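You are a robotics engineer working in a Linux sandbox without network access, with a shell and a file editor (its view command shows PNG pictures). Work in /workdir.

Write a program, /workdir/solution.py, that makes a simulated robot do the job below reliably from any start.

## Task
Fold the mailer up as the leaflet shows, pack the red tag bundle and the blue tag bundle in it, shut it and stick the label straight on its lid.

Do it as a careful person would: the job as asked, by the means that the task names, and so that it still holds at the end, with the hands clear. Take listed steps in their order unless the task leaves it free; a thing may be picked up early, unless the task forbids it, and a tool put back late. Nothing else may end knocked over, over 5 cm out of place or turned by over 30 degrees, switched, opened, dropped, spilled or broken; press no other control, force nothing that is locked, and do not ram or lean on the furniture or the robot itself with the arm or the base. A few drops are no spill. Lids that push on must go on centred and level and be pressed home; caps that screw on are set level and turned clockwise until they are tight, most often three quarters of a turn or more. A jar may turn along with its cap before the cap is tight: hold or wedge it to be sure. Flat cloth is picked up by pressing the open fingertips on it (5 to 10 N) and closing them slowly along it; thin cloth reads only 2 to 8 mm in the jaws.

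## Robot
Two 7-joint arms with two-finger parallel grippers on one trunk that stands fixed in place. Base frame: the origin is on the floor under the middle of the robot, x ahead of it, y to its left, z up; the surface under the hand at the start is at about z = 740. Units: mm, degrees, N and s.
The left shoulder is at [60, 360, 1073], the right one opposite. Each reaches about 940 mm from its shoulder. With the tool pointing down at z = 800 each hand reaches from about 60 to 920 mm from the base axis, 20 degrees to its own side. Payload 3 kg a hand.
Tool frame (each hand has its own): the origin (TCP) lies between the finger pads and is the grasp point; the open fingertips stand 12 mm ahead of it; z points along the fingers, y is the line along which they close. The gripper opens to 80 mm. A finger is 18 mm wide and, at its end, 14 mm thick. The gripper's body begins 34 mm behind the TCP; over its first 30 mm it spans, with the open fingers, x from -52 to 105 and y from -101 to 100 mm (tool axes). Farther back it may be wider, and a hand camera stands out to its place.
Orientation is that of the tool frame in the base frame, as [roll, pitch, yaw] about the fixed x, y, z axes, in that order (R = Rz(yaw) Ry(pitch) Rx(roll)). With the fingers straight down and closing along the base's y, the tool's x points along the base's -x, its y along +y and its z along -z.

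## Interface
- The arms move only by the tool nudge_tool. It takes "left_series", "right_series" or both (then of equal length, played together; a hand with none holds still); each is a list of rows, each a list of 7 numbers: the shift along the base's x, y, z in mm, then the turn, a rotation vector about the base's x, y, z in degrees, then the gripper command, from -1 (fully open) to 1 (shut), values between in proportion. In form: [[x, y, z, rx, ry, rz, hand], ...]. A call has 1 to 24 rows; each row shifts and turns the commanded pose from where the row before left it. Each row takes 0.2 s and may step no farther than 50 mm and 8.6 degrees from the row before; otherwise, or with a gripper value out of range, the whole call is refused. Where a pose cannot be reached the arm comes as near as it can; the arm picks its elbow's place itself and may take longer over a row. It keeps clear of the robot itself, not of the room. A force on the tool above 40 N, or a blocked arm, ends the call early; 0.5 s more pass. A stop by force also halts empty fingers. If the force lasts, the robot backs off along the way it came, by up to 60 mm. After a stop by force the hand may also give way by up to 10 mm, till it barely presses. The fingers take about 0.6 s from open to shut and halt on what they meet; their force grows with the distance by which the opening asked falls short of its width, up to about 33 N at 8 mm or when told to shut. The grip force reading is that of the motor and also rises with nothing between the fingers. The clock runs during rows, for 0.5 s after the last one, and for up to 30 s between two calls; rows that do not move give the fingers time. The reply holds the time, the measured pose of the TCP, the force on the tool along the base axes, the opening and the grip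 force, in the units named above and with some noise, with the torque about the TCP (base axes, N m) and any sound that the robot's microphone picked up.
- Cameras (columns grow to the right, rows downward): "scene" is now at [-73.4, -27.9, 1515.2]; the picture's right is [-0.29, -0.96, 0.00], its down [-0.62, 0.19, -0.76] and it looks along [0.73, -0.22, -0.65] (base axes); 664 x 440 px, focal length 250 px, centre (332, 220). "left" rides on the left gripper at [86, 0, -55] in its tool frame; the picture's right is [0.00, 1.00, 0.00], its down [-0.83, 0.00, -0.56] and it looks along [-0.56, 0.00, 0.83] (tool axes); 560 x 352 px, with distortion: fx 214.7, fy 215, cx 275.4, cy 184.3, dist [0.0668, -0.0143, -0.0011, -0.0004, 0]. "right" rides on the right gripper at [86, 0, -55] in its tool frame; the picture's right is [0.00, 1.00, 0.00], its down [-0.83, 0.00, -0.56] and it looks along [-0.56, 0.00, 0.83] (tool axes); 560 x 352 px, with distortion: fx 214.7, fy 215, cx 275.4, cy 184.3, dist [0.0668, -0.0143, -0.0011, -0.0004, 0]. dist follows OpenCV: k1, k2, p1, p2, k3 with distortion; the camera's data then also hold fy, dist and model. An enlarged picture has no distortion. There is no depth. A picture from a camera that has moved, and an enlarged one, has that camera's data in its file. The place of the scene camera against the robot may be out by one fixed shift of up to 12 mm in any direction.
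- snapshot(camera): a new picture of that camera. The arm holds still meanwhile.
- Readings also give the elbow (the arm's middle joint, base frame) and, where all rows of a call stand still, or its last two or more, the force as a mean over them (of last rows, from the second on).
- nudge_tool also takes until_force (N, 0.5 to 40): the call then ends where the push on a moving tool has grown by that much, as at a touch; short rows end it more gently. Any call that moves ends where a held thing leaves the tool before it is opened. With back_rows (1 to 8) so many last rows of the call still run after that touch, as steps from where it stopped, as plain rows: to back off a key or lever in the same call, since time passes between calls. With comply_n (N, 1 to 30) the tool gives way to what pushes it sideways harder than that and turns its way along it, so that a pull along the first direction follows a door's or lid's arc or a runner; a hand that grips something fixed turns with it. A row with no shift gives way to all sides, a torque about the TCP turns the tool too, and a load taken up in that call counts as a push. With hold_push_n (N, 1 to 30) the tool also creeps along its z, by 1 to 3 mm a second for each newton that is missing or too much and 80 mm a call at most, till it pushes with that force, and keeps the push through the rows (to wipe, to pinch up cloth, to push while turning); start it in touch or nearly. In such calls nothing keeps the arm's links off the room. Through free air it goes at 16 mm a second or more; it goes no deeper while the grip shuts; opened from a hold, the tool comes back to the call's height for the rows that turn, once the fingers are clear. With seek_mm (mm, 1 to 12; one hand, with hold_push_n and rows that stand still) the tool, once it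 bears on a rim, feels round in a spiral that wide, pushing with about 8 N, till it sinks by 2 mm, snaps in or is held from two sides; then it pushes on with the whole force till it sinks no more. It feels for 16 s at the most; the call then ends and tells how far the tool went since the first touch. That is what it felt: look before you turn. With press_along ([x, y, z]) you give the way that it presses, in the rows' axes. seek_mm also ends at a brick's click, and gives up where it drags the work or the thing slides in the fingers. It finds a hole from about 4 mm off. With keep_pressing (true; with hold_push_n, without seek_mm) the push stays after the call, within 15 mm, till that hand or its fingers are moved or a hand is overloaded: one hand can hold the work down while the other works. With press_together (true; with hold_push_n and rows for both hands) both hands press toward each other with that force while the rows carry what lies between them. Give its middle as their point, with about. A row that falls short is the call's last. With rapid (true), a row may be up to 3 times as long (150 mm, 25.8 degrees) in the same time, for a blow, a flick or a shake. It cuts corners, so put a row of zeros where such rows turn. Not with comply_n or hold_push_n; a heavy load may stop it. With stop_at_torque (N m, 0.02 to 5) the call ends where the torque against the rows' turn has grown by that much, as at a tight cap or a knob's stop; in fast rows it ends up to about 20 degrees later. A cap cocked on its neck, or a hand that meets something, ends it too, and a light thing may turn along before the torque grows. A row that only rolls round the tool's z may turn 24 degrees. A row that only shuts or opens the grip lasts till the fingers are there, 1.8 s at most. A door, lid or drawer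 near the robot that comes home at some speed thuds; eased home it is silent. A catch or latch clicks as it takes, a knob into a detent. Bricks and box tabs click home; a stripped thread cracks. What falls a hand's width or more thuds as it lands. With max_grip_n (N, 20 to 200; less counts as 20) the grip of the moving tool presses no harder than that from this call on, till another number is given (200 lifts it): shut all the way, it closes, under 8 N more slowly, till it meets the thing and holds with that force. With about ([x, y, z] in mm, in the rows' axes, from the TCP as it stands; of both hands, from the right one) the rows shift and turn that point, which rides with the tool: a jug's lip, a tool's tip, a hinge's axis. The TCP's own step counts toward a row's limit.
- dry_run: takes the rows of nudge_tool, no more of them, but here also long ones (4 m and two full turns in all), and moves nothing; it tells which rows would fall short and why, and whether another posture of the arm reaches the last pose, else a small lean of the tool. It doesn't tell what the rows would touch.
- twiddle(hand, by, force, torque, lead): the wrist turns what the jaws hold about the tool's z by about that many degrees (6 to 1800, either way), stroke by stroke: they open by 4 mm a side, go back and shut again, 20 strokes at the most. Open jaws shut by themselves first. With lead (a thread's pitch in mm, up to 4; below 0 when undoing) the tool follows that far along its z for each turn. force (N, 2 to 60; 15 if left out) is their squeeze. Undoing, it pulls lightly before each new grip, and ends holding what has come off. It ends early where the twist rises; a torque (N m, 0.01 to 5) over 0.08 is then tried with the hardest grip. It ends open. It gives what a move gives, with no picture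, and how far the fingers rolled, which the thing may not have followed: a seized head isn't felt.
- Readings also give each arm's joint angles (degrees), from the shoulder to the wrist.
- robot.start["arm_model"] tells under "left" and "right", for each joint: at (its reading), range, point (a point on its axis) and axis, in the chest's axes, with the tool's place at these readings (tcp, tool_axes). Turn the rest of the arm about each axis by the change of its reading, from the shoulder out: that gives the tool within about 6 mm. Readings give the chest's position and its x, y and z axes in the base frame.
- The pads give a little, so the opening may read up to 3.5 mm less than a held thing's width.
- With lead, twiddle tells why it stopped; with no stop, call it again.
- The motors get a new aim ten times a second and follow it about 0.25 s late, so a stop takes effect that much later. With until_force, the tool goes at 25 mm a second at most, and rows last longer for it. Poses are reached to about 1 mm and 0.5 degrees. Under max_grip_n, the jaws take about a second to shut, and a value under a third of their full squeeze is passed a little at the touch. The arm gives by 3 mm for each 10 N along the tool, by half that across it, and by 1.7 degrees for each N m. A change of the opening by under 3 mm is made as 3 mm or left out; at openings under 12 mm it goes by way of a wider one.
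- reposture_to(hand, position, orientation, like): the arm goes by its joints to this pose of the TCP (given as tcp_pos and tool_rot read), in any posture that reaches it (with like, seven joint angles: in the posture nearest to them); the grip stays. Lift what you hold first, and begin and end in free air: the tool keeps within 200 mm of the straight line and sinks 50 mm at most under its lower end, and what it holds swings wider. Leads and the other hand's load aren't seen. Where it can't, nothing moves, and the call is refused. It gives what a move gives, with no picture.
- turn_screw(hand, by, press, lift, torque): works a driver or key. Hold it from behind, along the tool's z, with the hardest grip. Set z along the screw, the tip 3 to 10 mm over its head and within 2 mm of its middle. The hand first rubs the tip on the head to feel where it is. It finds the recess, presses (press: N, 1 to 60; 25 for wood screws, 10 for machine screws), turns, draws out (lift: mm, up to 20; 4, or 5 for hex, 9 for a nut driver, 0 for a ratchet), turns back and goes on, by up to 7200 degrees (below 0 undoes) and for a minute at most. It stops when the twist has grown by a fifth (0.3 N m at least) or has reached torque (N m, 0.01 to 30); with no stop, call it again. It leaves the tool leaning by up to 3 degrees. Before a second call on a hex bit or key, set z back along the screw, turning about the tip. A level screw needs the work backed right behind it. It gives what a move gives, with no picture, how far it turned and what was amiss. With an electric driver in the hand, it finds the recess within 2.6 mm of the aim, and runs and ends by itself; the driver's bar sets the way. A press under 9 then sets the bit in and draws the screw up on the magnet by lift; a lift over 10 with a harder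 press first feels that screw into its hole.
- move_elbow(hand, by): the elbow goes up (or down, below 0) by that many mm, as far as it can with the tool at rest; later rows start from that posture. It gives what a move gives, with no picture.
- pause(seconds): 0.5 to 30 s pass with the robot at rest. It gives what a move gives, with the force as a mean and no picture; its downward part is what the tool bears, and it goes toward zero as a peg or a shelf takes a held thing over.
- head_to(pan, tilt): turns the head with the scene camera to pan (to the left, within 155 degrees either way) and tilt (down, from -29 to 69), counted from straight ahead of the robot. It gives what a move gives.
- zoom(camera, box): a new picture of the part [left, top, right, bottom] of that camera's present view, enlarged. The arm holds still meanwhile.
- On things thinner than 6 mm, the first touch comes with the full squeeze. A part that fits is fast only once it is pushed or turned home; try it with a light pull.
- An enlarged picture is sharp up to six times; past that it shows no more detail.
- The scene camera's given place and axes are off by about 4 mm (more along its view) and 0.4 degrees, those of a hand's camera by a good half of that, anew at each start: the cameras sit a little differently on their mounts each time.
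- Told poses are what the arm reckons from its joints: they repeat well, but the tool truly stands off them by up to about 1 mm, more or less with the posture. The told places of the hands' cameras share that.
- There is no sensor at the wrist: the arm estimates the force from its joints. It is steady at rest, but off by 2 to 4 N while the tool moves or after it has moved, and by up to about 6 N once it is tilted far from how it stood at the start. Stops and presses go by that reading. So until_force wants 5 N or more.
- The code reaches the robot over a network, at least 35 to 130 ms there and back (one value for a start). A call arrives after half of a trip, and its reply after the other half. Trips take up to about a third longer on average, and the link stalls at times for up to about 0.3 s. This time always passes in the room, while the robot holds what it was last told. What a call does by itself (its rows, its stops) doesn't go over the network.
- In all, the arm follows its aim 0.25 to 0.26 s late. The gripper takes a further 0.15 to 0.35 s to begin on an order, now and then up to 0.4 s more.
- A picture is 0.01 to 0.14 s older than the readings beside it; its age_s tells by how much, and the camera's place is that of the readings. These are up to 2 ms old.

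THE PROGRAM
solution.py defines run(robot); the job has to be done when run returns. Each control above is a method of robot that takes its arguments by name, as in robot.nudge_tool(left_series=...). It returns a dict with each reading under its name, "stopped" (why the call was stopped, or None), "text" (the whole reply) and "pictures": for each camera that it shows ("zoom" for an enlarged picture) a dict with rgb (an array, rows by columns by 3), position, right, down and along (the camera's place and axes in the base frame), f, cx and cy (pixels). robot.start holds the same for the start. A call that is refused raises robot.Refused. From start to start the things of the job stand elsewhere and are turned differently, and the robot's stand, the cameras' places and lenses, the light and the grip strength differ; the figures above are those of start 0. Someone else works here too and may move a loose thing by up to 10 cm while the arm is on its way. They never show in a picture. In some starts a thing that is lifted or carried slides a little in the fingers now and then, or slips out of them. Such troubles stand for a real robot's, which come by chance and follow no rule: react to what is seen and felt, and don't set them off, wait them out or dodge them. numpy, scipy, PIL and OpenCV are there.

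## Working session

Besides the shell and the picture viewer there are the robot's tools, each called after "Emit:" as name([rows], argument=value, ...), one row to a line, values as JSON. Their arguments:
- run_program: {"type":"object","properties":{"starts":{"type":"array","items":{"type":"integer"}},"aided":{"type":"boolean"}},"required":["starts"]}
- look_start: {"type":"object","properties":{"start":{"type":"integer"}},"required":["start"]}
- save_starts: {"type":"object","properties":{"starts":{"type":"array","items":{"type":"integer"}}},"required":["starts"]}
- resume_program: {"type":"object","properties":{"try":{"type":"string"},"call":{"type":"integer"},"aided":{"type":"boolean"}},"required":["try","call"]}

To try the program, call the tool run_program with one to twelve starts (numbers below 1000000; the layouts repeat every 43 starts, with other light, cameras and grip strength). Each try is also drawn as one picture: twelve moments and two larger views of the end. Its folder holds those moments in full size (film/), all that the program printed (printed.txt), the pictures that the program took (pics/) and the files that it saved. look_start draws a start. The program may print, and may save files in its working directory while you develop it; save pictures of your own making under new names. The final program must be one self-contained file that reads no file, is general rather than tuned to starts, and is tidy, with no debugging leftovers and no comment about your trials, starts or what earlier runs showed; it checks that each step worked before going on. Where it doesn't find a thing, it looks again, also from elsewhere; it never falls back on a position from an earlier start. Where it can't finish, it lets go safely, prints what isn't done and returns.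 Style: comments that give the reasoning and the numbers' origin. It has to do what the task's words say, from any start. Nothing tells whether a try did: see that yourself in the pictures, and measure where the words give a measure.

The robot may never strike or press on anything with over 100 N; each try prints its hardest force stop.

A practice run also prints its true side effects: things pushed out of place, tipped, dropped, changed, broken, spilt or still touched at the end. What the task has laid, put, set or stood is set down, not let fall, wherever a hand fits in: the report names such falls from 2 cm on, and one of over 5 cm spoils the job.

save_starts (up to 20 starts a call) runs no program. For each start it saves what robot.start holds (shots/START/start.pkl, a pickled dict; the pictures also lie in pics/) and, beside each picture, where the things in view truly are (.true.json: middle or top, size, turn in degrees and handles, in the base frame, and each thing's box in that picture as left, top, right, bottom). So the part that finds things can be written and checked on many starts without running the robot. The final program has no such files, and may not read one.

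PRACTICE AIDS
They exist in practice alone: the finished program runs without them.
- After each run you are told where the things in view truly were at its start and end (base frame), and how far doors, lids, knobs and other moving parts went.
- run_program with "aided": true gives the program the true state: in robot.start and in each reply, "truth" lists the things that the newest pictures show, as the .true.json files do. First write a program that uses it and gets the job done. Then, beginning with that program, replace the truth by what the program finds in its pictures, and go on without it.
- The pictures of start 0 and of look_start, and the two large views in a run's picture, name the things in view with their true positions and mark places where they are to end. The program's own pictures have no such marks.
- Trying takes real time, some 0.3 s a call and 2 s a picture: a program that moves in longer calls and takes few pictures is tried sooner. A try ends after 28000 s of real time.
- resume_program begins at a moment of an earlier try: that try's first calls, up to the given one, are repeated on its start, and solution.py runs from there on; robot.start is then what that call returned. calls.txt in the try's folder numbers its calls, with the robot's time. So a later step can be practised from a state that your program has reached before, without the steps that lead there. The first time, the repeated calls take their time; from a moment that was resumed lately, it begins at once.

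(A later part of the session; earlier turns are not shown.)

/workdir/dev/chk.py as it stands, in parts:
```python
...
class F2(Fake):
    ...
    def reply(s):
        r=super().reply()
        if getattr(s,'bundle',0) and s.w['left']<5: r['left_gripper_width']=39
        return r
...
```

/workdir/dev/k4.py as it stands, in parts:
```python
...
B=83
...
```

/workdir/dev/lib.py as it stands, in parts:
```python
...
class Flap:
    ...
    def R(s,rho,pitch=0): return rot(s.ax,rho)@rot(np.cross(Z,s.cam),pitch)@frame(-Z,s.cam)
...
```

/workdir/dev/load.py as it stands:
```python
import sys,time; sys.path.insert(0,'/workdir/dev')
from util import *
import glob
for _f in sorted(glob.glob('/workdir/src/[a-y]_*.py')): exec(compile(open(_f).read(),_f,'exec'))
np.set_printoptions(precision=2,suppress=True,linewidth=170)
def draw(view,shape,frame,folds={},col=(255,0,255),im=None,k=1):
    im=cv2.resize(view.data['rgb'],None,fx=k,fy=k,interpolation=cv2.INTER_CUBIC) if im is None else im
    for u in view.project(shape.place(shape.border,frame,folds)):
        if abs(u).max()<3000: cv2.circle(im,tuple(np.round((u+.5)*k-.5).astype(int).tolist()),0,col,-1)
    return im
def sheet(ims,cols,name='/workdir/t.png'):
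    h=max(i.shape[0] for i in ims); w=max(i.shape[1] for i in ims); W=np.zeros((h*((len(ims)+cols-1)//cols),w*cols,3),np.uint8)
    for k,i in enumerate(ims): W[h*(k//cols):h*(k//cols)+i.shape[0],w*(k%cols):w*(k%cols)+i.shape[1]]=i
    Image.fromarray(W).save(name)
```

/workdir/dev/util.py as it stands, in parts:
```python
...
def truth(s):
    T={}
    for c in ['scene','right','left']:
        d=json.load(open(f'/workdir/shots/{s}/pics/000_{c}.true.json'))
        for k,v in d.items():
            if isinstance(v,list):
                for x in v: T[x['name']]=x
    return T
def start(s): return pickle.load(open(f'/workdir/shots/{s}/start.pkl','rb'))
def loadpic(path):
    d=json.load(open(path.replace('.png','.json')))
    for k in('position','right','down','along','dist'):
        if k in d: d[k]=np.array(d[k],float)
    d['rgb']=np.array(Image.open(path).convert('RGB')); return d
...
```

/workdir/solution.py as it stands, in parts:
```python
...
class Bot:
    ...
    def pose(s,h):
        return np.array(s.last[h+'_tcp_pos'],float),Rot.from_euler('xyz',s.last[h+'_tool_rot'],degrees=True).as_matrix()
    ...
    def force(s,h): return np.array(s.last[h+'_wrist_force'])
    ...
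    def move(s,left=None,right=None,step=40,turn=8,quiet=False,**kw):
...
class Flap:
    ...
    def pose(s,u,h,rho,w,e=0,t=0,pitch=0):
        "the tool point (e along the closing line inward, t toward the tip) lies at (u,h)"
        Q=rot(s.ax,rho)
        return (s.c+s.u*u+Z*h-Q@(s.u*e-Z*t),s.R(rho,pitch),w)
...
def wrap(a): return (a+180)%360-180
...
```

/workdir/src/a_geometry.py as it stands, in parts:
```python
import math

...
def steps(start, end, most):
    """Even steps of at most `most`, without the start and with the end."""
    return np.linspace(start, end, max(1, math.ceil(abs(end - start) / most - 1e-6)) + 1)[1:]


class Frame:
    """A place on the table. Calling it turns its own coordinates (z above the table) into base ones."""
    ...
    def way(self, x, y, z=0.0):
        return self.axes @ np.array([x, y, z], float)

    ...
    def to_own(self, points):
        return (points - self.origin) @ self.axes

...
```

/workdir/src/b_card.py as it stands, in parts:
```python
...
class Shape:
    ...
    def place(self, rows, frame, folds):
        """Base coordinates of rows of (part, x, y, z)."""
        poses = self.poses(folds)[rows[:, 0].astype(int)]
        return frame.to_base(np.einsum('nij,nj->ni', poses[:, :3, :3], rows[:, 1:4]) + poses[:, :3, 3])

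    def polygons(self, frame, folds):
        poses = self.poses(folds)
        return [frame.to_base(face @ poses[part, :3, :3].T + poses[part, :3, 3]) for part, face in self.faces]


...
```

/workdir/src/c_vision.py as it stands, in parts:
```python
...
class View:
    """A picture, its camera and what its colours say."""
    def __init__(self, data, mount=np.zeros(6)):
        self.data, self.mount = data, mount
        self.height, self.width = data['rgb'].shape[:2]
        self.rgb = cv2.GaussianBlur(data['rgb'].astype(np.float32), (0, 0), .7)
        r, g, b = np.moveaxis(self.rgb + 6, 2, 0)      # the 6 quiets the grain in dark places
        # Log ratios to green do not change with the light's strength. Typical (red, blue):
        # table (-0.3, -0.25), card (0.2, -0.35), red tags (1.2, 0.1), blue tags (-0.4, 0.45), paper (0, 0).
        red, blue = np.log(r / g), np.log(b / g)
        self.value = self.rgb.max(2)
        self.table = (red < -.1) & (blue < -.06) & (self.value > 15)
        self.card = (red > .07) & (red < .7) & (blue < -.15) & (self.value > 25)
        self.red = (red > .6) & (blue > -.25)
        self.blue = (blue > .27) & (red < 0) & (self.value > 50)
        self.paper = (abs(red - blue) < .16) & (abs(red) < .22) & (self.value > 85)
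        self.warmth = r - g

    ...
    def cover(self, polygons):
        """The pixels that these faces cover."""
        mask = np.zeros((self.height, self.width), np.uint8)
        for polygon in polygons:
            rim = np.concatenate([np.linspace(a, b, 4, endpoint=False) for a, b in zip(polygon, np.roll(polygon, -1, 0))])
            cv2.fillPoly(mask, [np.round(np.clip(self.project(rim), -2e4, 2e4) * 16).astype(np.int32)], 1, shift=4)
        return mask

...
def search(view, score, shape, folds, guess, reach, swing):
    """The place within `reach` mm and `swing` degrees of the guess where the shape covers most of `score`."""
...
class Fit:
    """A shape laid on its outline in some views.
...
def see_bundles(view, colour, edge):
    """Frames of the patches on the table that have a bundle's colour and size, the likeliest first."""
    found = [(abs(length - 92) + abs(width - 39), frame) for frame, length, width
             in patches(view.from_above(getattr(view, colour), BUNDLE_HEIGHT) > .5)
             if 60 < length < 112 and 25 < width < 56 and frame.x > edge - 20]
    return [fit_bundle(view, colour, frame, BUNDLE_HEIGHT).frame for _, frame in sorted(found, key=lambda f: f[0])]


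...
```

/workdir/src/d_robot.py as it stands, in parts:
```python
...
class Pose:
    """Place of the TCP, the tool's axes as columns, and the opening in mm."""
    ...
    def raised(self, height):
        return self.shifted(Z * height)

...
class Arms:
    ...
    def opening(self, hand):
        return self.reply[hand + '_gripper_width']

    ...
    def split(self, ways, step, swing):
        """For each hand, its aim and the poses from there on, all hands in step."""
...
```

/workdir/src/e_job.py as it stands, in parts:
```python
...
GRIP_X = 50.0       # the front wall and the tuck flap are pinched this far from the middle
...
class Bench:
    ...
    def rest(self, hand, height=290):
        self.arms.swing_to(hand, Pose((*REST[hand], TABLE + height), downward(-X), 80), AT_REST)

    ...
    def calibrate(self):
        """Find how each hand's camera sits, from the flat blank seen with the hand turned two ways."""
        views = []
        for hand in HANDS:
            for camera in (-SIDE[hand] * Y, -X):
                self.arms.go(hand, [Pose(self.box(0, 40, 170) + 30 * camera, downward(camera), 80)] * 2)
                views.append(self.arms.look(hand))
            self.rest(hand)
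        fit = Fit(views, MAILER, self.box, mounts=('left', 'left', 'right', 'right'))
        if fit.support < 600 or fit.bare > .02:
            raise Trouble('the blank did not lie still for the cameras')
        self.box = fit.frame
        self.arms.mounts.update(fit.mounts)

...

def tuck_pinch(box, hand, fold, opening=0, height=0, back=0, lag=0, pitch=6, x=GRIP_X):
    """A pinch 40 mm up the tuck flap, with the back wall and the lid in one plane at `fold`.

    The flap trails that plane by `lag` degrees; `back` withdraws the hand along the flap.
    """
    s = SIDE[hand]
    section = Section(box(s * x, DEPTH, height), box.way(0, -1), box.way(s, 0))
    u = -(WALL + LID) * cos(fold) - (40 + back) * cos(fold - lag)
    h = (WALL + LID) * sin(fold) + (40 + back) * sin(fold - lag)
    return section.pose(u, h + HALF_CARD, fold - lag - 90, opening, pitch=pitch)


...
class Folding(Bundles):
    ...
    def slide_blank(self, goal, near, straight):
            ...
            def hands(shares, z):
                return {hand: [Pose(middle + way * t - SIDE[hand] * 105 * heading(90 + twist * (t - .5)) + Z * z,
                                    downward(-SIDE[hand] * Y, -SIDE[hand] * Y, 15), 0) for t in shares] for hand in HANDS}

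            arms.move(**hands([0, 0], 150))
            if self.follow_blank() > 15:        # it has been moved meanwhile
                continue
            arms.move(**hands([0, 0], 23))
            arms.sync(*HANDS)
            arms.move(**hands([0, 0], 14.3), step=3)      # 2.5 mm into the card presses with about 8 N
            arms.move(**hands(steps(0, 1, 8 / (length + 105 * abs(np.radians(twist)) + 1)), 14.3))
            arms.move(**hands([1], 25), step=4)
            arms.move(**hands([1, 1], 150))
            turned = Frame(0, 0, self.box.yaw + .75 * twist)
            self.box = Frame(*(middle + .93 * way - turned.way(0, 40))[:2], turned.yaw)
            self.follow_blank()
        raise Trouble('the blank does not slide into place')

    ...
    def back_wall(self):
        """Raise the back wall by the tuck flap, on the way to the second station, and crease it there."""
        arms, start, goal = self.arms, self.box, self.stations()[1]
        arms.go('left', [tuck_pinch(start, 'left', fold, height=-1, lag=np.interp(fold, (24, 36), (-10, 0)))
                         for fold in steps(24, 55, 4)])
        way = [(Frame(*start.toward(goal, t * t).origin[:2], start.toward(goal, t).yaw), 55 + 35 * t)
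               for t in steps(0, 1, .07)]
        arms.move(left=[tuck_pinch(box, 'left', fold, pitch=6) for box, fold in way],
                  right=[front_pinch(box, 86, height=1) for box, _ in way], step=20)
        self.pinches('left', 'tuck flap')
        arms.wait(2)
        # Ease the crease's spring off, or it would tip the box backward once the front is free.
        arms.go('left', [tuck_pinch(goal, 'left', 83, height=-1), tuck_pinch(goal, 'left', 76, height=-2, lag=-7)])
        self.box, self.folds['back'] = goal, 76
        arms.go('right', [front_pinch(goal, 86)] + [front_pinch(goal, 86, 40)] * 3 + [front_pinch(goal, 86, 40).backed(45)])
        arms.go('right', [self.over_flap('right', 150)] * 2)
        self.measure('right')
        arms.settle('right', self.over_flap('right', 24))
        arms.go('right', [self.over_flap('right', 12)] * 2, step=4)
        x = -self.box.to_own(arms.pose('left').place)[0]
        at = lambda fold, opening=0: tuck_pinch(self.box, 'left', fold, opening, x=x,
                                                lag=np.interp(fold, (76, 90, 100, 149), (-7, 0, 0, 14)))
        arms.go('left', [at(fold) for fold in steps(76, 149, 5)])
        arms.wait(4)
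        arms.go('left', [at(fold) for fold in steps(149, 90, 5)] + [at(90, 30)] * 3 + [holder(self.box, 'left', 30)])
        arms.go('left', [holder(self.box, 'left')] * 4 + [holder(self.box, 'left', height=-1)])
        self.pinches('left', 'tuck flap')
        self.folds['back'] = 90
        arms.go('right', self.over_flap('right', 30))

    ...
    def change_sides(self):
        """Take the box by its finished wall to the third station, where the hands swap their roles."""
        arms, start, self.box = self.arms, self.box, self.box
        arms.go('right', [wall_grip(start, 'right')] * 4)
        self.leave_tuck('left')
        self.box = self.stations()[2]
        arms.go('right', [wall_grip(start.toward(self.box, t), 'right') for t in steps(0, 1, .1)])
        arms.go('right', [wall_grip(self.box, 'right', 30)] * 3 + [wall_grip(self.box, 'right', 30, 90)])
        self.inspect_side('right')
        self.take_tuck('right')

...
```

```bash
cd /workdir; python3 - <<'E'
p='src/e_job.py'; s=open(p).read()
s=s.replace('''        views = []
        for hand in HANDS:
            for camera''','''        views = []
        self.rest('right')
        for hand in HANDS:
            for camera''')
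s=s.replace("arms.move(left=[tuck_pinch(box, 'left', fold, pitch=6) for box, fold in way],","arms.move(left=[tuck_pinch(box, 'left', fold) for box, fold in way],")
s=s.replace("back=0, lag=0, pitch=6, x=GRIP_X","back=0, lag=0, pitch=14, x=GRIP_X")
s=s.replace("arms, start, self.box = self.arms, self.box, self.box","arms, start = self.arms, self.box")
open(p,'w').write(s)
E
cat > dev/hook.py <<'E'


# ---- development hook
from PIL import Image
import pickle, sys
np.set_printoptions(precision=1, suppress=True, linewidth=160)
VERBOSE = 1
def _short(n): return ''.join(w[0] for w in n.split()[1:]).upper()
def _abbr(n): return ''.join(w[0] for w in n.split()).upper()
class Spy:
    def __init__(s, r): s.r = r; s.T = {}; s.fresh = {}; s.start = r.start; s.Refused = r.Refused; s.n = 0; s.pic = None; s.npic = 0
    def __getattr__(s, name):
        def f(**k):
            r = getattr(s.r, name)(**k); s.n += 1
            if name in ('snapshot', 'zoom'):
                s.fresh = {x['name']: x for x in r.get('truth', [])}; s.T.update(s.fresh); s.npic += 1
            odd = [l[:120] for l in r['text'].split('\n') if any(w in l for w in ('stopped in', 'heard', 'out of reach', 'short'))]
            if odd and VERBOSE: print('   !%d' % s.n, odd)
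            return r
        return f
def _err(f, t): return '%.1f,%.1f,%.1f' % (*(f.axes.T @ (np.array([*t['centre'][:2], TABLE]) - f.origin))[:2], wrap(t['yaw'] - f.yaw, 180))
def _folds(spy): return ' '.join('%s=%.0f' % (_short(n), x['now']) for n, x in sorted(spy.fresh.items()) if abs(x.get('now', 0)) > 2.5 and n.startswith('mailer'))
def instrument(job, spy):
    def wrapm(n):
        f = getattr(job, n)
        def w(*a, **k):
            r = f(*a, **k); t = spy.T.get('mailer'); tag = '%d %s%s' % (spy.n, n, ' ' + a[0][0] if a and isinstance(a[0], str) else '')
            if n == 'survey':
                print(tag, 'edge %.0f leaf %.0f' % (job.edge, job.leaflet), *[k[0] + ':' + _err(fr, spy.T[k]) for k, fr in (('mailer', job.box), ('label', job.label), ('red tag bundle', job.bundles['red']), ('blue tag bundle', job.bundles['blue'])) if k in spy.T])
            elif n == 'measure':
                print(' ', tag, 'err', t and _err(job.box, t), 'n%d b%.2f' % (r.support, r.bare), ' '.join('%s~%.0f' % (_abbr(k), job.folds[k.replace('_', ' ')]) for k in [x.replace('_', ' ') for x in k]), '|', _folds(spy))
            elif n == 'follow_blank': print(' ', tag, job.box, 'd%.0f' % r, t and _err(job.box, t))
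            elif n == 'calibrate': print(tag, t and _err(job.box, t), *job.arms.mounts.values())
            elif n == 'take_bundle': t = spy.T.get(a[0] + ' tag bundle'); print(' ', tag, t and _err(job.bundles[a[0]], t), 'w%.1f' % job.arms.opening('left'))
            else: print(tag, *(['q', np.round(job.arms.reply['right_joint angles'])] if n in ('crease_tuck', 'take_label', 'shut') else []))
            pickle.dump({k: v for k, v in job.__dict__.items() if k in ('edge', 'leaflet', 'folds')} | dict(box=(job.box.x, job.box.y, job.box.yaw), label=(job.label.x, job.label.y, job.label.yaw), bundles={c: (b.x, b.y, b.yaw) for c, b in job.bundles.items()}, mounts={k: v.tolist() for k, v in job.arms.mounts.items()}, aim={h: (p.place.tolist(), p.axes.tolist(), p.opening) for h, p in job.arms.aim.items()}), open('state_%03d_%s.pkl' % (spy.n, n), 'wb'))
            return r
        setattr(job, n, w)
    for n in 'survey take_bundle park_bundles follow_blank calibrate measure front_wall take_lid crease_front back_wall ears raise_side roll_side change_sides wing crease_tuck pack shut take_label stick_label'.split(): wrapm(n)
def restore(job, st):
    job.edge, job.leaflet, job.folds = st['edge'], st['leaflet'], st['folds']
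    job.box, job.label = Frame(*st['box']), Frame(*st['label']); job.bundles = {c: Frame(*b) for c, b in st['bundles'].items()}
    job.arms.mounts = {k: np.array(v) for k, v in st['mounts'].items()}
    job.arms.aim = {h: Pose(p, np.array(a), o) for h, (p, a, o) in st['aim'].items()}
def run(robot):
    spy = Spy(robot); job = Job(spy); instrument(job, spy)
    try: MAIN(job)
    except Trouble as e:
        import traceback
        print('TROUBLE', spy.n, e, [(f.name, f.lineno) for f in traceback.extract_tb(e.__traceback__) if f.name not in ('w', 'run', 'MAIN', 'go', 'move')])
        for h in HANDS: print(h, job.box and job.box.to_own(job.arms.pose(h).place), job.arms.force(h), job.arms.opening(h), np.round(job.arms.reply[h + '_joint angles']))
        for c in ('scene', 'left', 'right'): Image.fromarray(spy.snapshot(camera=c)['pictures'][c]['rgb']).save('p_end_%s.png' % c); print(_folds(spy))
def MAIN(job): job.run()
E
cat > dev/b.sh <<'E'
#!/bin/bash
# b.sh                      : src + hook
# b.sh RUN CALL "code"      : resume with the state saved at that call
cd /workdir; cat src/[a-y]_*.py dev/hook.py > solution.py
if [ -n "$1" ]; then python3 - "$@" <<'P'
import sys,glob,pickle
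f=sorted(glob.glob(f'/workdir/runs/{sys.argv[1]}_*/state_{int(sys.argv[2]):03d}_*.pkl'))[-1]; st=pickle.load(open(f,'rb'))
import numpy as np
def plain(x):
    if isinstance(x,dict): return {k:plain(v) for k,v in x.items()}
    if isinstance(x,(list,tuple)): return [plain(v) for v in x]
    return 1e9 if x==np.inf else float(x)
open('/workdir/solution.py','a').write('def MAIN(job):\n    restore(job,%r)\n    job.arms.robot.n=%s\n'%(plain(st),sys.argv[2])+''.join('    '+l+'\n' for l in sys.argv[3].split('\n')))
P
fi
python3 -m py_compile solution.py
E
chmod +x dev/b.sh; for f in src/*.py; do tail -c 3 $f | xxd | tail -1; done; export OMP_NUM_THREADS=1; python3 dev/chk.py 9,30 ; dev/b.sh
```

```text
9 e435 lf432: back_wall:gap 39 hand/flange,l 6@8 | ears r:gap 37 hand/hand | roll_side r:gap 40 finger/hand | ears l:gap 37 hand/hand | roll_side l:gap 40 hand/finger | >wing:gap 41 hand/finger | crease_tuck:r 6@8 | pack b:plate 3 | shut:r 5@8 | take_label:r 0@5,feeder 14 | stick_label:gap 17 fore/wrist,r 0@5
30 e285 lf381: park_bundles:l 0@4,plate -22,err 6 | bring_to_edge:gap 26 fore/wrist,l 3@4,r 5@8,plate 3 | take_lid:plate 4 | crease_front:plate 4 | back_wall:gap 39 hand/flange,leaf 18 | ears r:gap 37 hand/hand,r 5@8,leaf -7 | roll_side r:gap 40 finger/hand,feeder 8 | ears l:gap 37 hand/hand,l 5@8,leaf -2 | roll_side l:gap 40 hand/finger | >wing:gap 41 hand/finger | wing l:leaf -48 | >wing:leaf 1 | pack b:l 4@4,plate 4 | pack r:l 0@1,plate 3 | shut:r 5@8 | take_label:r 0@4,feeder 13,err 65 | stick_label:gap 24 fore/wrist,r 0@5bash: xxd: command not found
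bash: xxd: command not found
bash: xxd: command not found
bash: xxd: command not found
bash: xxd: command not found
bash: xxd: command not found
```

Emit:
run_program(starts=[9], aided=true)

```text
start 9: the program ran to its end; ended at 99 s after 52 calls; force stops 1, the hardest at 40 N; side effects: order box right side is still touched; picture: runs/090_start9/film.png
truly, at the start (base frame, mm): mailer middle [561.0, -145.0, 741.0], turned -88.0 degrees; red tag bundle middle [630.0, 182.0, 748.0], turned -117.0 degrees; mailer inside top [565.0, -145.0, 743.0], turned -88.0 degrees; blue tag bundle middle [755.0, 134.0, 748.0], turned -159.0 degrees; label middle [728.0, -439.0, 815.0], turned -119.0 degrees; mailer right back ear middle [646.0, -251.0, 741.0], turned to 0.0 degrees (shut 90.0, open 0.0); mailer right wall top middle [566.0, -294.0, 741.0], turned to 0.0 degrees (shut 90.0, open 0.0); mailer right inner wall middle [567.0, -326.0, 741.0], turned to 0.0 degrees (shut 90.0, open 0.0); mailer right outer wall middle [565.0, -262.0, 741.0], turned to -0.0 degrees (shut 90.0, open 0.0); mailer right lid wing middle [728.0, -238.0, 741.0], turned to 0.0 degrees (shut 90.0, open 0.0); mailer right front ear middle [483.0, -257.0, 741.0], turned to -0.0 degrees (shut 90.0, open 0.0); mailer back wall middle [644.0, -143.0, 741.0], turned to -0.0 degrees (shut 90.0, open 0.0); label feeder middle [764.0, -458.0, 777.0], turned -119.0 degrees; mailer lid middle [724.0, -140.0, 741.0], turned to -0.0 degrees (shut 90.0, open 0.0); mailer left inner wall middle [555.0, 35.0, 741.0], turned to 0.0 degrees (shut 90.0, open 0.0); mailer front wall middle [479.0, -148.0, 741.0], turned to 0.0 degrees (shut 90.0, open 0.0)
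truly, at the end (base frame, mm): mailer middle [502.0, 79.0, 742.0], turned -88.0 degrees; red tag bundle middle [489.0, 486.0, 748.0], turned -90.0 degrees; mailer inside top [506.0, 80.0, 743.0], turned -88.0 degrees; blue tag bundle middle [488.0, 376.0, 748.0], turned 90.0 degrees; label middle [728.0, -439.0, 815.0], turned -119.0 degrees; mailer left outer wall middle [499.0, 196.0, 741.0], turned to -0.0 degrees (shut 90.0, open 0.0); mailer right outer wall middle [506.0, -38.0, 741.0], turned to -0.0 degrees (shut 90.0, open 0.0); mailer left back ear middle [580.0, 190.0, 742.0], turned to 0.0 degrees (shut 90.0, open 0.0); mailer left wall top middle [498.0, 228.0, 742.0], turned to 0.2 degrees (shut 90.0, open 0.0); mailer right back ear middle [586.0, -27.0, 742.0], turned to 0.0 degrees (shut 90.0, open 0.0); mailer right wall top middle [507.0, -69.0, 742.0], turned to 0.1 degrees (shut 90.0, open 0.0); mailer left inner wall middle [497.0, 259.0, 742.0], turned to -0.0 degrees (shut 90.0, open 0.0); mailer right inner wall middle [507.0, -101.0, 742.0], turned to -0.0 degrees (shut 90.0, open 0.0); mailer back wall middle [585.0, 82.0, 742.0], turned to 0.0 degrees (shut 90.0, open 0.0); mailer right front ear middle [424.0, -31.0, 742.0], turned to 0.0 degrees (shut 90.0, open 0.0); mailer left front ear middle [418.0, 186.0, 742.0], turned to 0.0 degrees (shut 90.0, open 0.0)
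truly, parts that move: mailer right back ear turns from 90 (shut) to 0 (open) degrees: 0 at the start, 0 to 0 on the way, 0 at the end; mailer right wall top turns from 90 (shut) to 0 (open) degrees: 0 at the start, 0 to 0.1 on the way, 0.1 at the end; mailer right inner wall turns from 90 (shut) to 0 (open) degrees: 0 at the start, 0 to 0 on the way, -0 at the end; mailer right outer wall turns from 90 (shut) to 0 (open) degrees: -0 at the start, -0 to -0 on the way, -0 at the end; mailer right lid wing turns from 90 (shut) to 0 (open) degrees: 0 at the start, 0 to 0 on the way, 0 at the end; mailer right front ear turns from 90 (shut) to 0 (open) degrees: -0 at the start, -0 to -0 on the way, 0 at the end; mailer back wall turns from 90 (shut) to 0 (open) degrees: -0 at the start, -0 to -0 on the way, 0 at the end; mailer lid turns from 90 (shut) to 0 (open) degrees: -0 at the start, -0 to -0 on the way, -0 at the end
9 survey edge 436 leaf 864 m:-1.5,-1.2,0.1 l:-0.1,1.5,0.2 r:0.4,0.5,-0.1 b:-0.3,0.4,-0.2
  14 take_bundle r -4.4,-3.0,-0.2 w37.4
   !15 ['stopped in row 17 (left hand): the held thing left the tool; the commanded pose is now the measured one']
  26 take_bundle r -3.4,-3.3,-0.2 w37.4
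  35 take_bundle b 1.6,1.1,-0.4 w37.4
39 park_bundles
  45 follow_blank (562.3, -146.5) turned -88.1 d0 -1.5,-1.2,0.1
   !49 ['stopped in row 8 (right hand): the force on the tool passed its limit at 40 N (the readings are from after the stop); th']
TROUBLE 49 the left and right hand stopped: stopped in row 8 (right hand): the force on the tool passed its limit at 40 N (the readings are from after the stop); the commanded pose is now the measured one [('fold_up', 1240), ('bring_to_edge', 900), ('slide_blank', 873)]
left [-344.3  -18.3   17.1] [ 0.3 -0.2  2.7] 0.0 [-15.  33.  28. 137.   0.  11. -81.]
right [-133.2  -26.3   17.5] [ 0.6 -0.7  1.1] 0.0 [ 27.  37.   9. 121.  26.  15. -81.]
```

```bash
cd /workdir; sed -n 44,52p runs/090_start9/calls.txt | cut -c1-260; ls runs/090_start9 runs/090_start9/pics | tr '\n' ' '; grep -l "def drag" runs/*/solution.py | tr '\n' ' '
```

```text
44 83.1 s reposture_to
45 83.2 s zoom
46 89.2 s nudge_tool
47 90.7 s nudge_tool
48 96.1 s nudge_tool
49 98.3 s nudge_tool
50 98.5 s snapshot
51 98.8 s snapshot
52 99.1 s snapshot
runs/090_start9: calls.txt film film.png p_end_left.png p_end_right.png p_end_scene.png pics printed.txt solution.py state_009_survey.pkl state_014_take_bundle.pkl state_026_take_bundle.pkl state_035_take_bundle.pkl state_039_park_bundles.pkl state_045_follow_blank.pkl  runs/090_start9/pics: 000_left.json 000_left.png 000_right.json 000_right.png 000_scene.json 000_scene.png 004_scene.json 004_scene.png 005_zoom.json 005_zoom.png 009_left.json 009_left.png 013_left.json 013_left.png 026_zoom.json 026_zoom.png 028_left.json 028_left.png 040_left.json 040_left.png 052_left.json 052_left.png 053_right.json 053_right.png 057_zoom.json 057_zoom.png 064_scene.json 064_scene.png 065_left.json 065_left.png 066_right.json 066_right.png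 runs/042_start9/solution.py runs/050_start9/solution.py runs/051_start9/solution.py runs/052_start9/solution.py runs/055_start9/solution.py runs/056_start9/solution.py 
```

View /workdir/runs/090_start9/film.png

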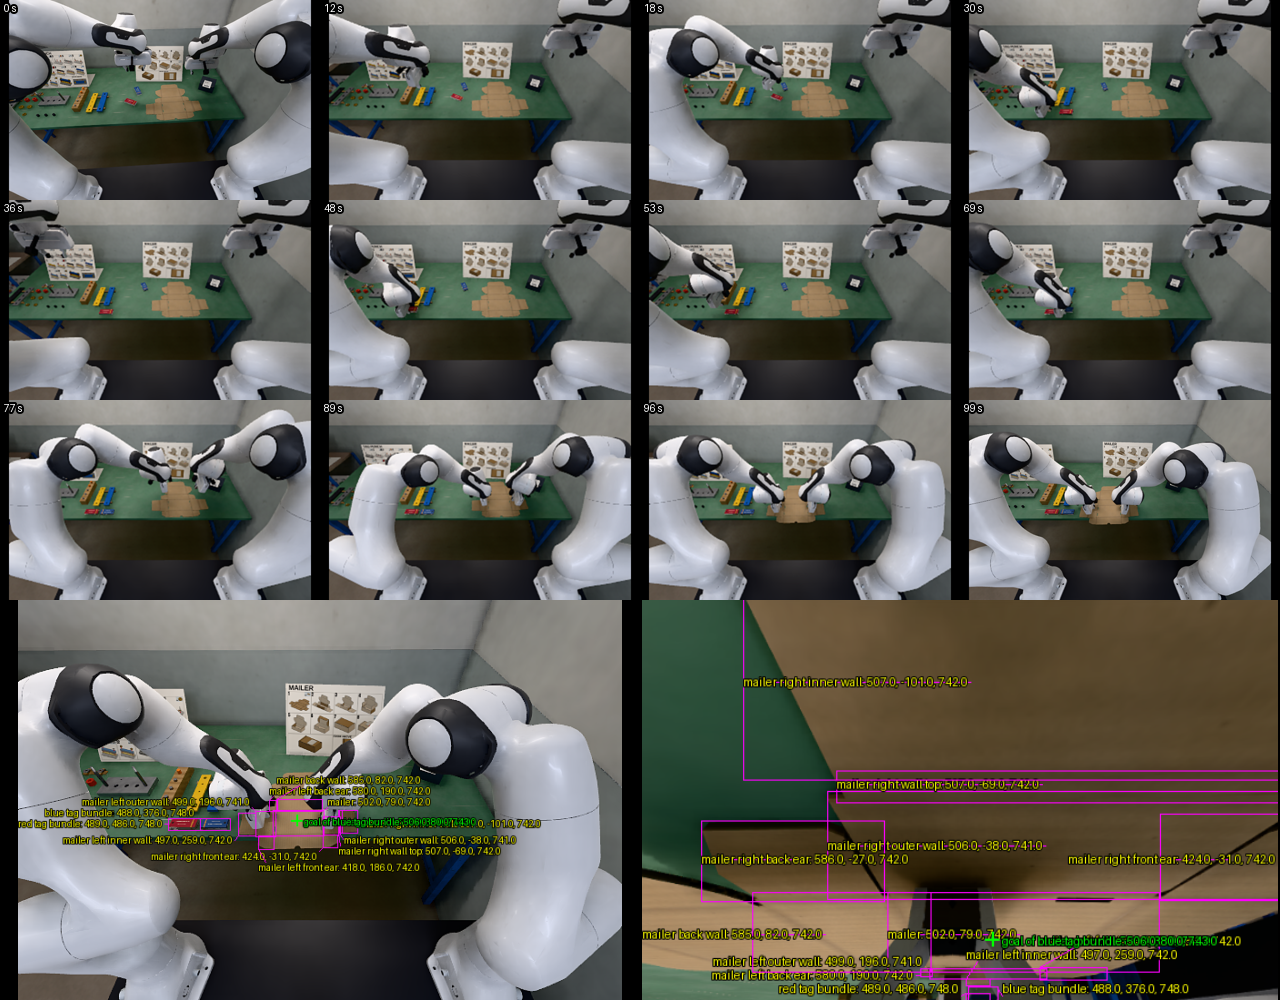

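```bash
cd /workdir; grep -h "^end" runs/05[0-6]*/printed.txt | head -8; dev/b.sh 090 45 "arms=job.arms; arms.sync(*HANDS); a=dict(arms.aim)
arms.move(**{h:[a[h].raised(-2.5)]*2 for h in HANDS},step=3)
for t in np.linspace(0,1,9):
    arms.move(**{h:a[h].raised(-2.5).shifted(np.array([-74,252,0])*t) for h in HANDS},step=8)
    print(*[(arms.pose(h).place-arms.aim[h].place,arms.force(h),np.round(arms.reply[h+'_joint angles'])) for h in HANDS][1],arms.force('left'))"; sed -i 's/a\[h\].raised(-2.5)/a[h].raised(-8.7)/g' solution.py; python3 - <<'E'
exec(open('/workdir/dev/load.py').read())
ims=[]
for n in('052_left','053_right'):
    v=View(loadpic(f'/workdir/runs/090_start9/pics/{n}.png')); ims.append(draw(v,MAILER,Frame(561,-145,-88)))
    f=Fit([v],MAILER,Frame(561,-145,-88)); print(f.frame,f.support,f.bare)
    print(*search(v,v.card-v.table.astype(float),MAILER,{},Frame(561,-145,-88),120,40))
for n in('013_left','040_left'):
    v=View(loadpic(f'/workdir/runs/090_start9/pics/{n}.png')); c='red' if n<'02' else 'blue'; ims.append(draw(v,BUNDLE,see_bundles(v,c,435)[0],{'z':17}))
sheet(ims,2)
E
```

```text
end l -165.2,-82.5,16.9 e0.0,2.3,2.6 F-0.5,1.9,6.0 w0.0 g30 | r 25.4,7.0,17.3 e1.4,0.5,3.0 F4.9,0.4,5.5 w0.0 g29
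end l -48.3,112.5,16.8 e-0.1,-0.3,2.5 F-3.1,0.7,6.3 w0.0 g29 | r 72.5,-58.1,17.4 e1.3,2.0,3.1 F-0.4,3.2,6.0 w0.0 g29
end l -354.4,-16.9,16.9 e1.9,1.7,2.6 F3.5,1.2,6.8 w0.0 g27 | r -143.8,-30.4,17.3 e2.8,0.2,3.0 F6.0,-0.2,11.4 w0.0 g31
(558.7, -142.3) turned -87.8 119 0.027311148
(558.8, -137.8) turned -88.0 0.887072
(560.2, -145.1) turned -88.6 1 0.0057317754
(562.1, -142.8) turned -88.0 0.015108236
```

Emit:
resume_program(try="runs/090_start9", call=46, aided=true)

```text
start 9: the program ran to its end; ended at 105 s after 10 calls; force stops 0; side effects: order box right side is still touched; order box left side is still touched; picture: runs/091_start9/film.png
truly, at the start (base frame, mm): mailer middle [561.0, -145.0, 741.0], turned -88.0 degrees; red tag bundle middle [630.0, 182.0, 748.0], turned -117.0 degrees; mailer inside top [565.0, -145.0, 743.0], turned -88.0 degrees; blue tag bundle middle [755.0, 134.0, 748.0], turned -159.0 degrees; label middle [728.0, -439.0, 815.0], turned -119.0 degrees; mailer right back ear middle [646.0, -251.0, 741.0], turned to 0.0 degrees (shut 90.0, open 0.0); mailer right wall top middle [566.0, -294.0, 741.0], turned to 0.0 degrees (shut 90.0, open 0.0); mailer right inner wall middle [567.0, -326.0, 741.0], turned to 0.0 degrees (shut 90.0, open 0.0); mailer right outer wall middle [565.0, -262.0, 741.0], turned to -0.0 degrees (shut 90.0, open 0.0); mailer right lid wing middle [728.0, -238.0, 741.0], turned to 0.0 degrees (shut 90.0, open 0.0); mailer right front ear middle [483.0, -257.0, 741.0], turned to -0.0 degrees (shut 90.0, open 0.0); mailer back wall middle [644.0, -143.0, 741.0], turned to -0.0 degrees (shut 90.0, open 0.0); label feeder middle [764.0, -458.0, 777.0], turned -119.0 degrees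; mailer lid middle [724.0, -140.0, 741.0], turned to -0.0 degrees (shut 90.0, open 0.0); mailer left inner wall middle [555.0, 35.0, 741.0], turned to 0.0 degrees (shut 90.0, open 0.0); mailer front wall middle [479.0, -148.0, 741.0], turned to 0.0 degrees (shut 90.0, open 0.0)
truly, at the end (base frame, mm): mailer middle [494.0, 96.0, 742.0], turned -89.0 degrees; red tag bundle middle [489.0, 486.0, 748.0], turned -90.0 degrees; mailer inside top [498.0, 96.0, 743.0], turned -89.0 degrees; blue tag bundle middle [488.0, 376.0, 748.0], turned 90.0 degrees; mailer left outer wall middle [492.0, 213.0, 741.0], turned to -0.0 degrees (shut 90.0, open 0.0); mailer right outer wall middle [496.0, -21.0, 741.0], turned to -0.0 degrees (shut 90.0, open 0.0); mailer left back ear middle [573.0, 206.0, 742.0], turned to 0.0 degrees (shut 90.0, open 0.0); mailer right back ear middle [577.0, -11.0, 742.0], turned to 0.2 degrees (shut 90.0, open 0.0); mailer left wall top middle [491.0, 245.0, 741.0], turned to 0.1 degrees (shut 90.0, open 0.0); mailer right wall top middle [497.0, -53.0, 741.0], turned to 0.1 degrees (shut 90.0, open 0.0); mailer left inner wall middle [491.0, 276.0, 742.0], turned to -0.0 degrees (shut 90.0, open 0.0); mailer right inner wall middle [498.0, -84.0, 742.0], turned to 0.0 degrees (shut 90.0, open 0.0); mailer back wall middle [577.0, 98.0, 741.0], turned to 0.0 degrees (shut 90.0, open 0.0); mailer right front ear middle [415.0, -14.0, 742.0], turned to 0.0 degrees (shut 90.0, open 0.0); mailer left front ear middle [411.0, 203.0, 742.0], turned to 0.0 degrees (shut 90.0, open 0.0); mailer left lid wing middle [656.0, 197.0, 742.0], turned to 0.0 degrees (shut 90.0, open 0.0)
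truly, parts that move: mailer right back ear turns from 90 (shut) to 0 (open) degrees: 0 at the start, 0 to 0.2 on the way, 0.2 at the end; mailer right wall top turns from 90 (shut) to 0 (open) degrees: 0 at the start, 0 to 0.1 on the way, 0.1 at the end; mailer right inner wall turns from 90 (shut) to 0 (open) degrees: 0 at the start, 0 to 0 on the way, 0 at the end; mailer right outer wall turns from 90 (shut) to 0 (open) degrees: -0 at the start, -0 to -0 on the way, -0 at the end; mailer right lid wing turns from 90 (shut) to 0 (open) degrees: 0 at the start, 0 to 0 on the way, 0 at the end; mailer right front ear turns from 90 (shut) to 0 (open) degrees: -0 at the start, -0 to -0 on the way, 0 at the end; mailer back wall turns from 90 (shut) to 0 (open) degrees: -0 at the start, -0 to -0 on the way, 0 at the end; mailer lid turns from 90 (shut) to 0 (open) degrees: -0 at the start, -0 to -0 on the way, -0 at the end
[-0.2  0.2  4. ] [-0.4  0.3  9.6] [   1.   34.    9.  124.   27.   22. -107.] [-3.4  1.9  5.6]
[ 1.6 -1.6  3.7] [ 0.6 -4.5  8.6] [   4.   34.   10.  125.   27.   20. -104.] [-0.4  0.   6.2]
[ 1.3 -1.8  4. ] [-0.4 -5.6  9.9] [   6.   34.   11.  125.   27.   18. -101.] [-0.2 -1.7  6.7]
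[ 1.1 -2.2  3.8] [ 2.2 -5.9  8. ] [ 11.  34.  10. 126.  29.  17. -98.] [-0.7 -1.5  6.1]
[ 0.7 -1.5  3.8] [ 0.2 -3.2  9.4] [ 14.  35.  10. 125.  29.  16. -95.] [ 0.  -2.   5.5]
[ 0.6 -1.7  3.9] [-0.5 -3.2  8.9] [ 17.  35.  11. 125.  28.  16. -91.] [ 1.  -1.6  5.9]
[-0.1 -1.3  4. ] [ 3.2 -3.8 11.3] [ 21.  36.  10. 124.  28.  15. -87.] [ 1.4 -2.1  5.4]
[ 0.2 -1.7  3.8] [ 1.  -4.9  8.2] [ 25.  36.  10. 122.  27.  15. -84.] [-0.1 -2.1  6.3]
[-0.1 -1.5  4.3] [ 0.8 -3.  11.6] [ 30.  37.   8. 120.  28.  15. -81.] [ 1.3 -1.7  7.5]
```

View /workdir/t.png

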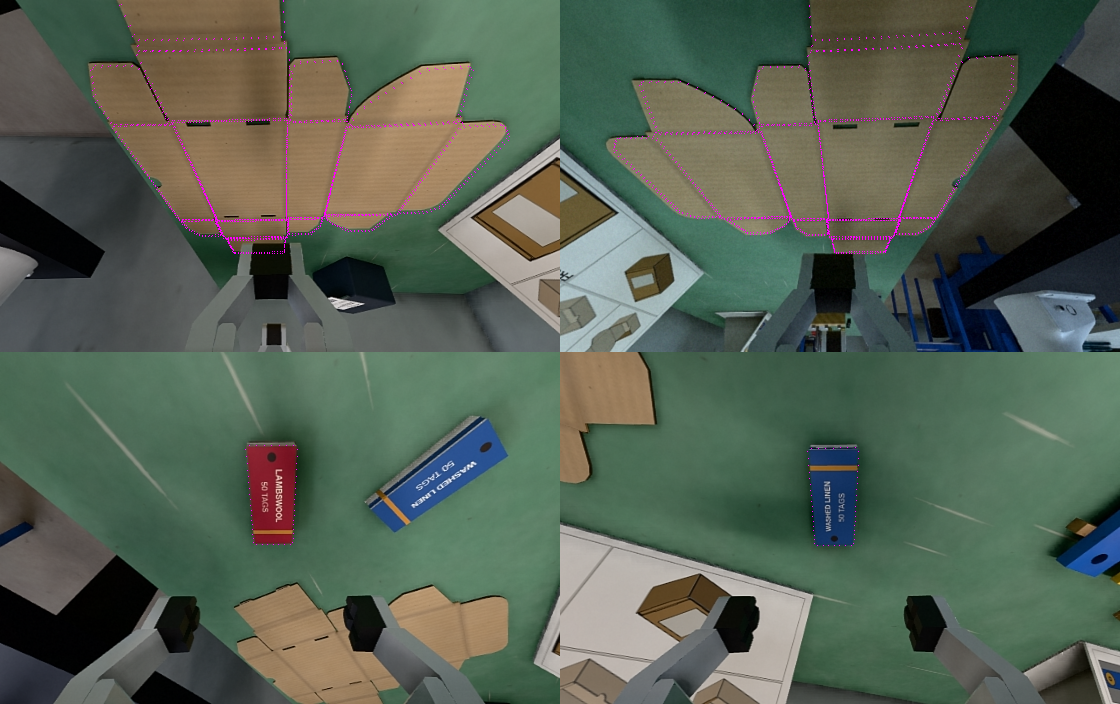

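```bash
cd /workdir; cat > dev/col.py <<'E'
exec(open('/workdir/dev/load.py').read())
rows={}
for s in range(45):
    T=truth(s); S=start(s); fr=lambda n:Frame(*T[n]['centre'][:2],T[n]['yaw'])
    for c in('scene','left','right'):
        v=View(S['pictures'][c]); r,g,b=np.moveaxis(v.rgb+6,2,0); R,B=np.log(r/g),np.log(b/g)
        green=(R<-.12)&(B<0)&(v.value>30)
        t=np.array([np.median(R[green]),np.median(B[green]),np.median(g[green])])
        def add(k,m,n=25):
            if m.sum()>n: rows.setdefault((c=='scene',k),[]).append([np.median(R[m]),np.median(B[m]),np.median(g[m])/t[2],*t,s])
        add('table',green)
        er=lambda m,k=2:ndimage.binary_erosion(m>0,iterations=k)
        add('card',er(v.cover(MAILER.polygons(fr('mailer'),{})),3)&(R>t[0]+.2)&(B<-.12),200)
        for k in('red','blue'):
            if k+' tag bundle' in T: add(k,er(v.cover(BUNDLE.polygons(fr(k+' tag bundle'),{'z':17})),1)&(np.hypot(R,B)>.3)&((R>.4) if k=='red' else (B>.15)),15)
        m=er(v.cover(LABEL.polygons(fr('label'),{'z':75})),1)
        if m.sum()>30: add('paper',m&(g>np.percentile(g[m],70)),10)
        e=pickle.load(open('/tmp/lay3.pkl','rb'))[s%43]['edge']
        m=v.cover([np.array([(e-120,-250,740),(e-40,-250,740),(e-40,250,740),(e-120,250,740)])])>0
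        add('floor',m,200)
for k,a in sorted(rows.items()):
    a=np.array(a); q=lambda x:'%.2f %.2f %.2f'%tuple(np.percentile(x,[0,50,100]))
    print(k,len(a),'R',q(a[:,0]),'| B',q(a[:,1]),'| V',q(a[:,2]),'| dR',q(a[:,0]-a[:,3]),'| dB',q(a[:,1]-a[:,4]), *(['| tV',q(a[:,5])] if k[1]=='table' else []))
pickle.dump(rows,open('/tmp/col.pkl','wb'))
E
python3 dev/col.py; python3 - <<'E'
exec(open('/workdir/dev/load.py').read())
for n in('052_left','053_right'):
    v=View(loadpic(f'/workdir/runs/090_start9/pics/{n}.png')); r,g,b=np.moveaxis(v.rgb+6,2,0); R,B=np.log(r/g),np.log(b/g)
    green=(R<-.12)&(B<0)&(v.value>30); c=ndimage.binary_erosion(v.cover(MAILER.polygons(Frame(561,-145,-88),{})),iterations=4)
    print(n,[np.percentile(a[m],[2,50,98]) for m in(green,c) for a in(R,B,g)])
E
```

```text
(False, 'blue') 64 R -0.71 -0.44 -0.19 | B 0.30 0.43 0.56 | V 0.57 0.75 1.12 | dR -0.28 -0.10 0.13 | dB 0.57 0.71 0.87
(False, 'card') 90 R 0.04 0.20 0.35 | B -0.47 -0.33 -0.24 | V 0.98 1.23 1.78 | dR 0.45 0.54 0.72 | dB -0.09 -0.06 0.05
(False, 'floor') 12 R 0.07 0.13 0.21 | B -0.58 -0.31 -0.22 | V 0.44 0.55 0.75 | dR 0.36 0.45 0.51 | dB -0.24 -0.02 0.04
(False, 'paper') 45 R -0.13 0.02 0.10 | B -0.11 -0.04 0.05 | V 1.47 2.04 2.98 | dR 0.30 0.37 0.55 | dB 0.19 0.26 0.38
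(False, 'red') 55 R 0.83 1.10 1.36 | B -0.08 0.10 0.26 | V 0.29 0.44 0.67 | dR 1.07 1.44 1.73 | dB 0.25 0.39 0.54
(False, 'table') 90 R -0.68 -0.34 -0.15 | B -0.44 -0.28 -0.16 | V 1.00 1.00 1.00 | dR 0.00 0.00 0.00 | dB 0.00 0.00 0.00 | tV 72.27 107.36 155.95
(True, 'blue') 44 R -0.56 -0.35 -0.23 | B 0.30 0.38 0.47 | V 0.55 0.76 0.94 | dR -0.18 -0.02 0.08 | dB 0.54 0.67 0.79
(True, 'card') 45 R 0.13 0.20 0.26 | B -0.46 -0.34 -0.24 | V 1.04 1.21 1.43 | dR 0.46 0.53 0.63 | dB -0.08 -0.06 -0.02
(True, 'floor') 45 R -0.39 0.13 0.23 | B -1.19 -0.63 -0.26 | V 0.26 0.40 1.18 | dR 0.04 0.46 0.60 | dB -0.83 -0.35 0.05
(True, 'paper') 45 R -0.05 0.02 0.07 | B -0.10 -0.03 0.02 | V 0.91 1.74 2.16 | dR 0.29 0.35 0.45 | dB 0.20 0.25 0.34
(True, 'red') 44 R 0.64 0.95 1.27 | B -0.14 0.01 0.19 | V 0.35 0.54 0.70 | dR 0.98 1.27 1.54 | dB 0.21 0.31 0.42
(True, 'table') 45 R -0.45 -0.33 -0.23 | B -0.41 -0.28 -0.18 | V 1.00 1.00 1.00 | dR 0.00 0.00 0.00 | dB 0.00 0.00 0.00 | tV 88.69 106.21 140.47
052_left [array([-0.66, -0.34, -0.18]), array([-0.39, -0.22, -0.14]), array([ 54.91, 110.65, 142.74]), array([0.12, 0.19, 0.22]), array([-0.37, -0.3 , -0.26]), array([ 85.61, 117.6 , 152.89])]
053_right [array([-0.79, -0.5 , -0.15]), array([-0.29, -0.18, -0.01]), array([ 55.08,  97.24, 131.3 ]), array([0.03, 0.05, 0.08]), array([-0.38, -0.24, -0.21]), array([ 71.24, 111.81, 135.72])]
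```

```bash
cd /workdir; python3 - <<'E'
p='src/c_vision.py'; s=open(p).read()
a=s.index("        # Log ratios to green"); b=s.index("        self.warmth")
s=s[:a]+'''        # Log ratios to green do not change with the light's strength. Typical (red, blue): table (-0.33, -0.27),
        # card (0.2, -0.33), red tags (1.1, 0.1), blue tags (-0.4, 0.42), paper (0.02, -0.03).
        red, blue = np.log(r / g), np.log(b / g)
        self.value = self.rgb.max(2)
        green = (red < -.12) & (blue < 0) & (self.value > 30)
        if green.mean() > .02:      # the well-lit part of the table tells the camera's colour cast
            green &= g >= np.median(g[green])
            red, blue = red - np.median(red[green]) - .33, blue - np.median(blue[green]) - .27
        self.table = (red < -.09) & (blue < -.07) & (blue > -.57) & (self.value > 15)
        self.card = (red > .02) & (red < .7) & (blue < -.16) & (self.value > 25)
        self.red = (red > .55) & (blue > -.2)
        self.blue = (blue > .24) & (red < -.05) & (self.value > 45)
        self.paper = (abs(red - .04) < .18) & (abs(blue) < .15) & (self.value > 85)
'''+s[b:]
open(p,'w').write(s)
p='src/e_job.py'; s=open(p).read()
s=s.replace('''            arms.move(**hands(steps(0, 1, 8 / (length + 105 * abs(np.radians(twist)) + 1)), 14.3))
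            arms.move(**hands([1], 25), step=4)
            arms.move(**hands([1, 1], 150))
            turned = Frame(0, 0, self.box.yaw + .75 * twist)
            self.box = Frame(*(middle + .93 * way - turned.way(0, 40))[:2], turned.yaw)
''','''            with contextlib.suppress(Trouble):      # a stroke that is cut short only leaves more for the next
                arms.move(**hands(steps(0, 1, 8 / (length + 105 * abs(np.radians(twist)) + 1)), 14.3))
            arms.move(**{hand: arms.aim[hand].raised(10) for hand in HANDS}, step=4)
            arms.move(**{hand: [arms.aim[hand].raised(125)] * 2 for hand in HANDS})
            turned = Frame(0, 0, self.box.yaw + .75 * twist)
            middle = (arms.aim['left'].place + arms.aim['right'].place) / 2
            self.box = Frame(*(middle - .07 * way - turned.way(0, 40))[:2], turned.yaw)
''')
open(p,'w').write(s)
p='src/a_geometry.py'; s=open(p).read()
s=s.replace('import math','import contextlib\nimport math')
open(p,'w').write(s)
E
python3 - <<'E'
exec(open('/workdir/dev/load.py').read())
vs=[View(loadpic(f'/workdir/runs/090_start9/pics/{n}.png')) for n in('052_left','053_right')]
for v in vs: f=Fit([v],MAILER,Frame(561,-145,-88)); print(f.frame,f.support,f.bare)
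f=Fit(vs,MAILER,Frame(561,-145,-88)); print(f.frame,f.support,f.bare)
E
dev/b.sh 090 39 "job.fold_up()"; sed -n 38,41p runs/090_start9/calls.txt
```

```text
(558.8, -142.3) turned -87.8 119 0.032079905
(562.2, -145.6) turned -88.2 146 0.0030393223
(560.9, -142.0) turned -88.1 259 0.04759983
38 72.5 s nudge_tool
39 73.7 s nudge_tool
40 77.0 s nudge_tool
41 77.1 s snapshot
```

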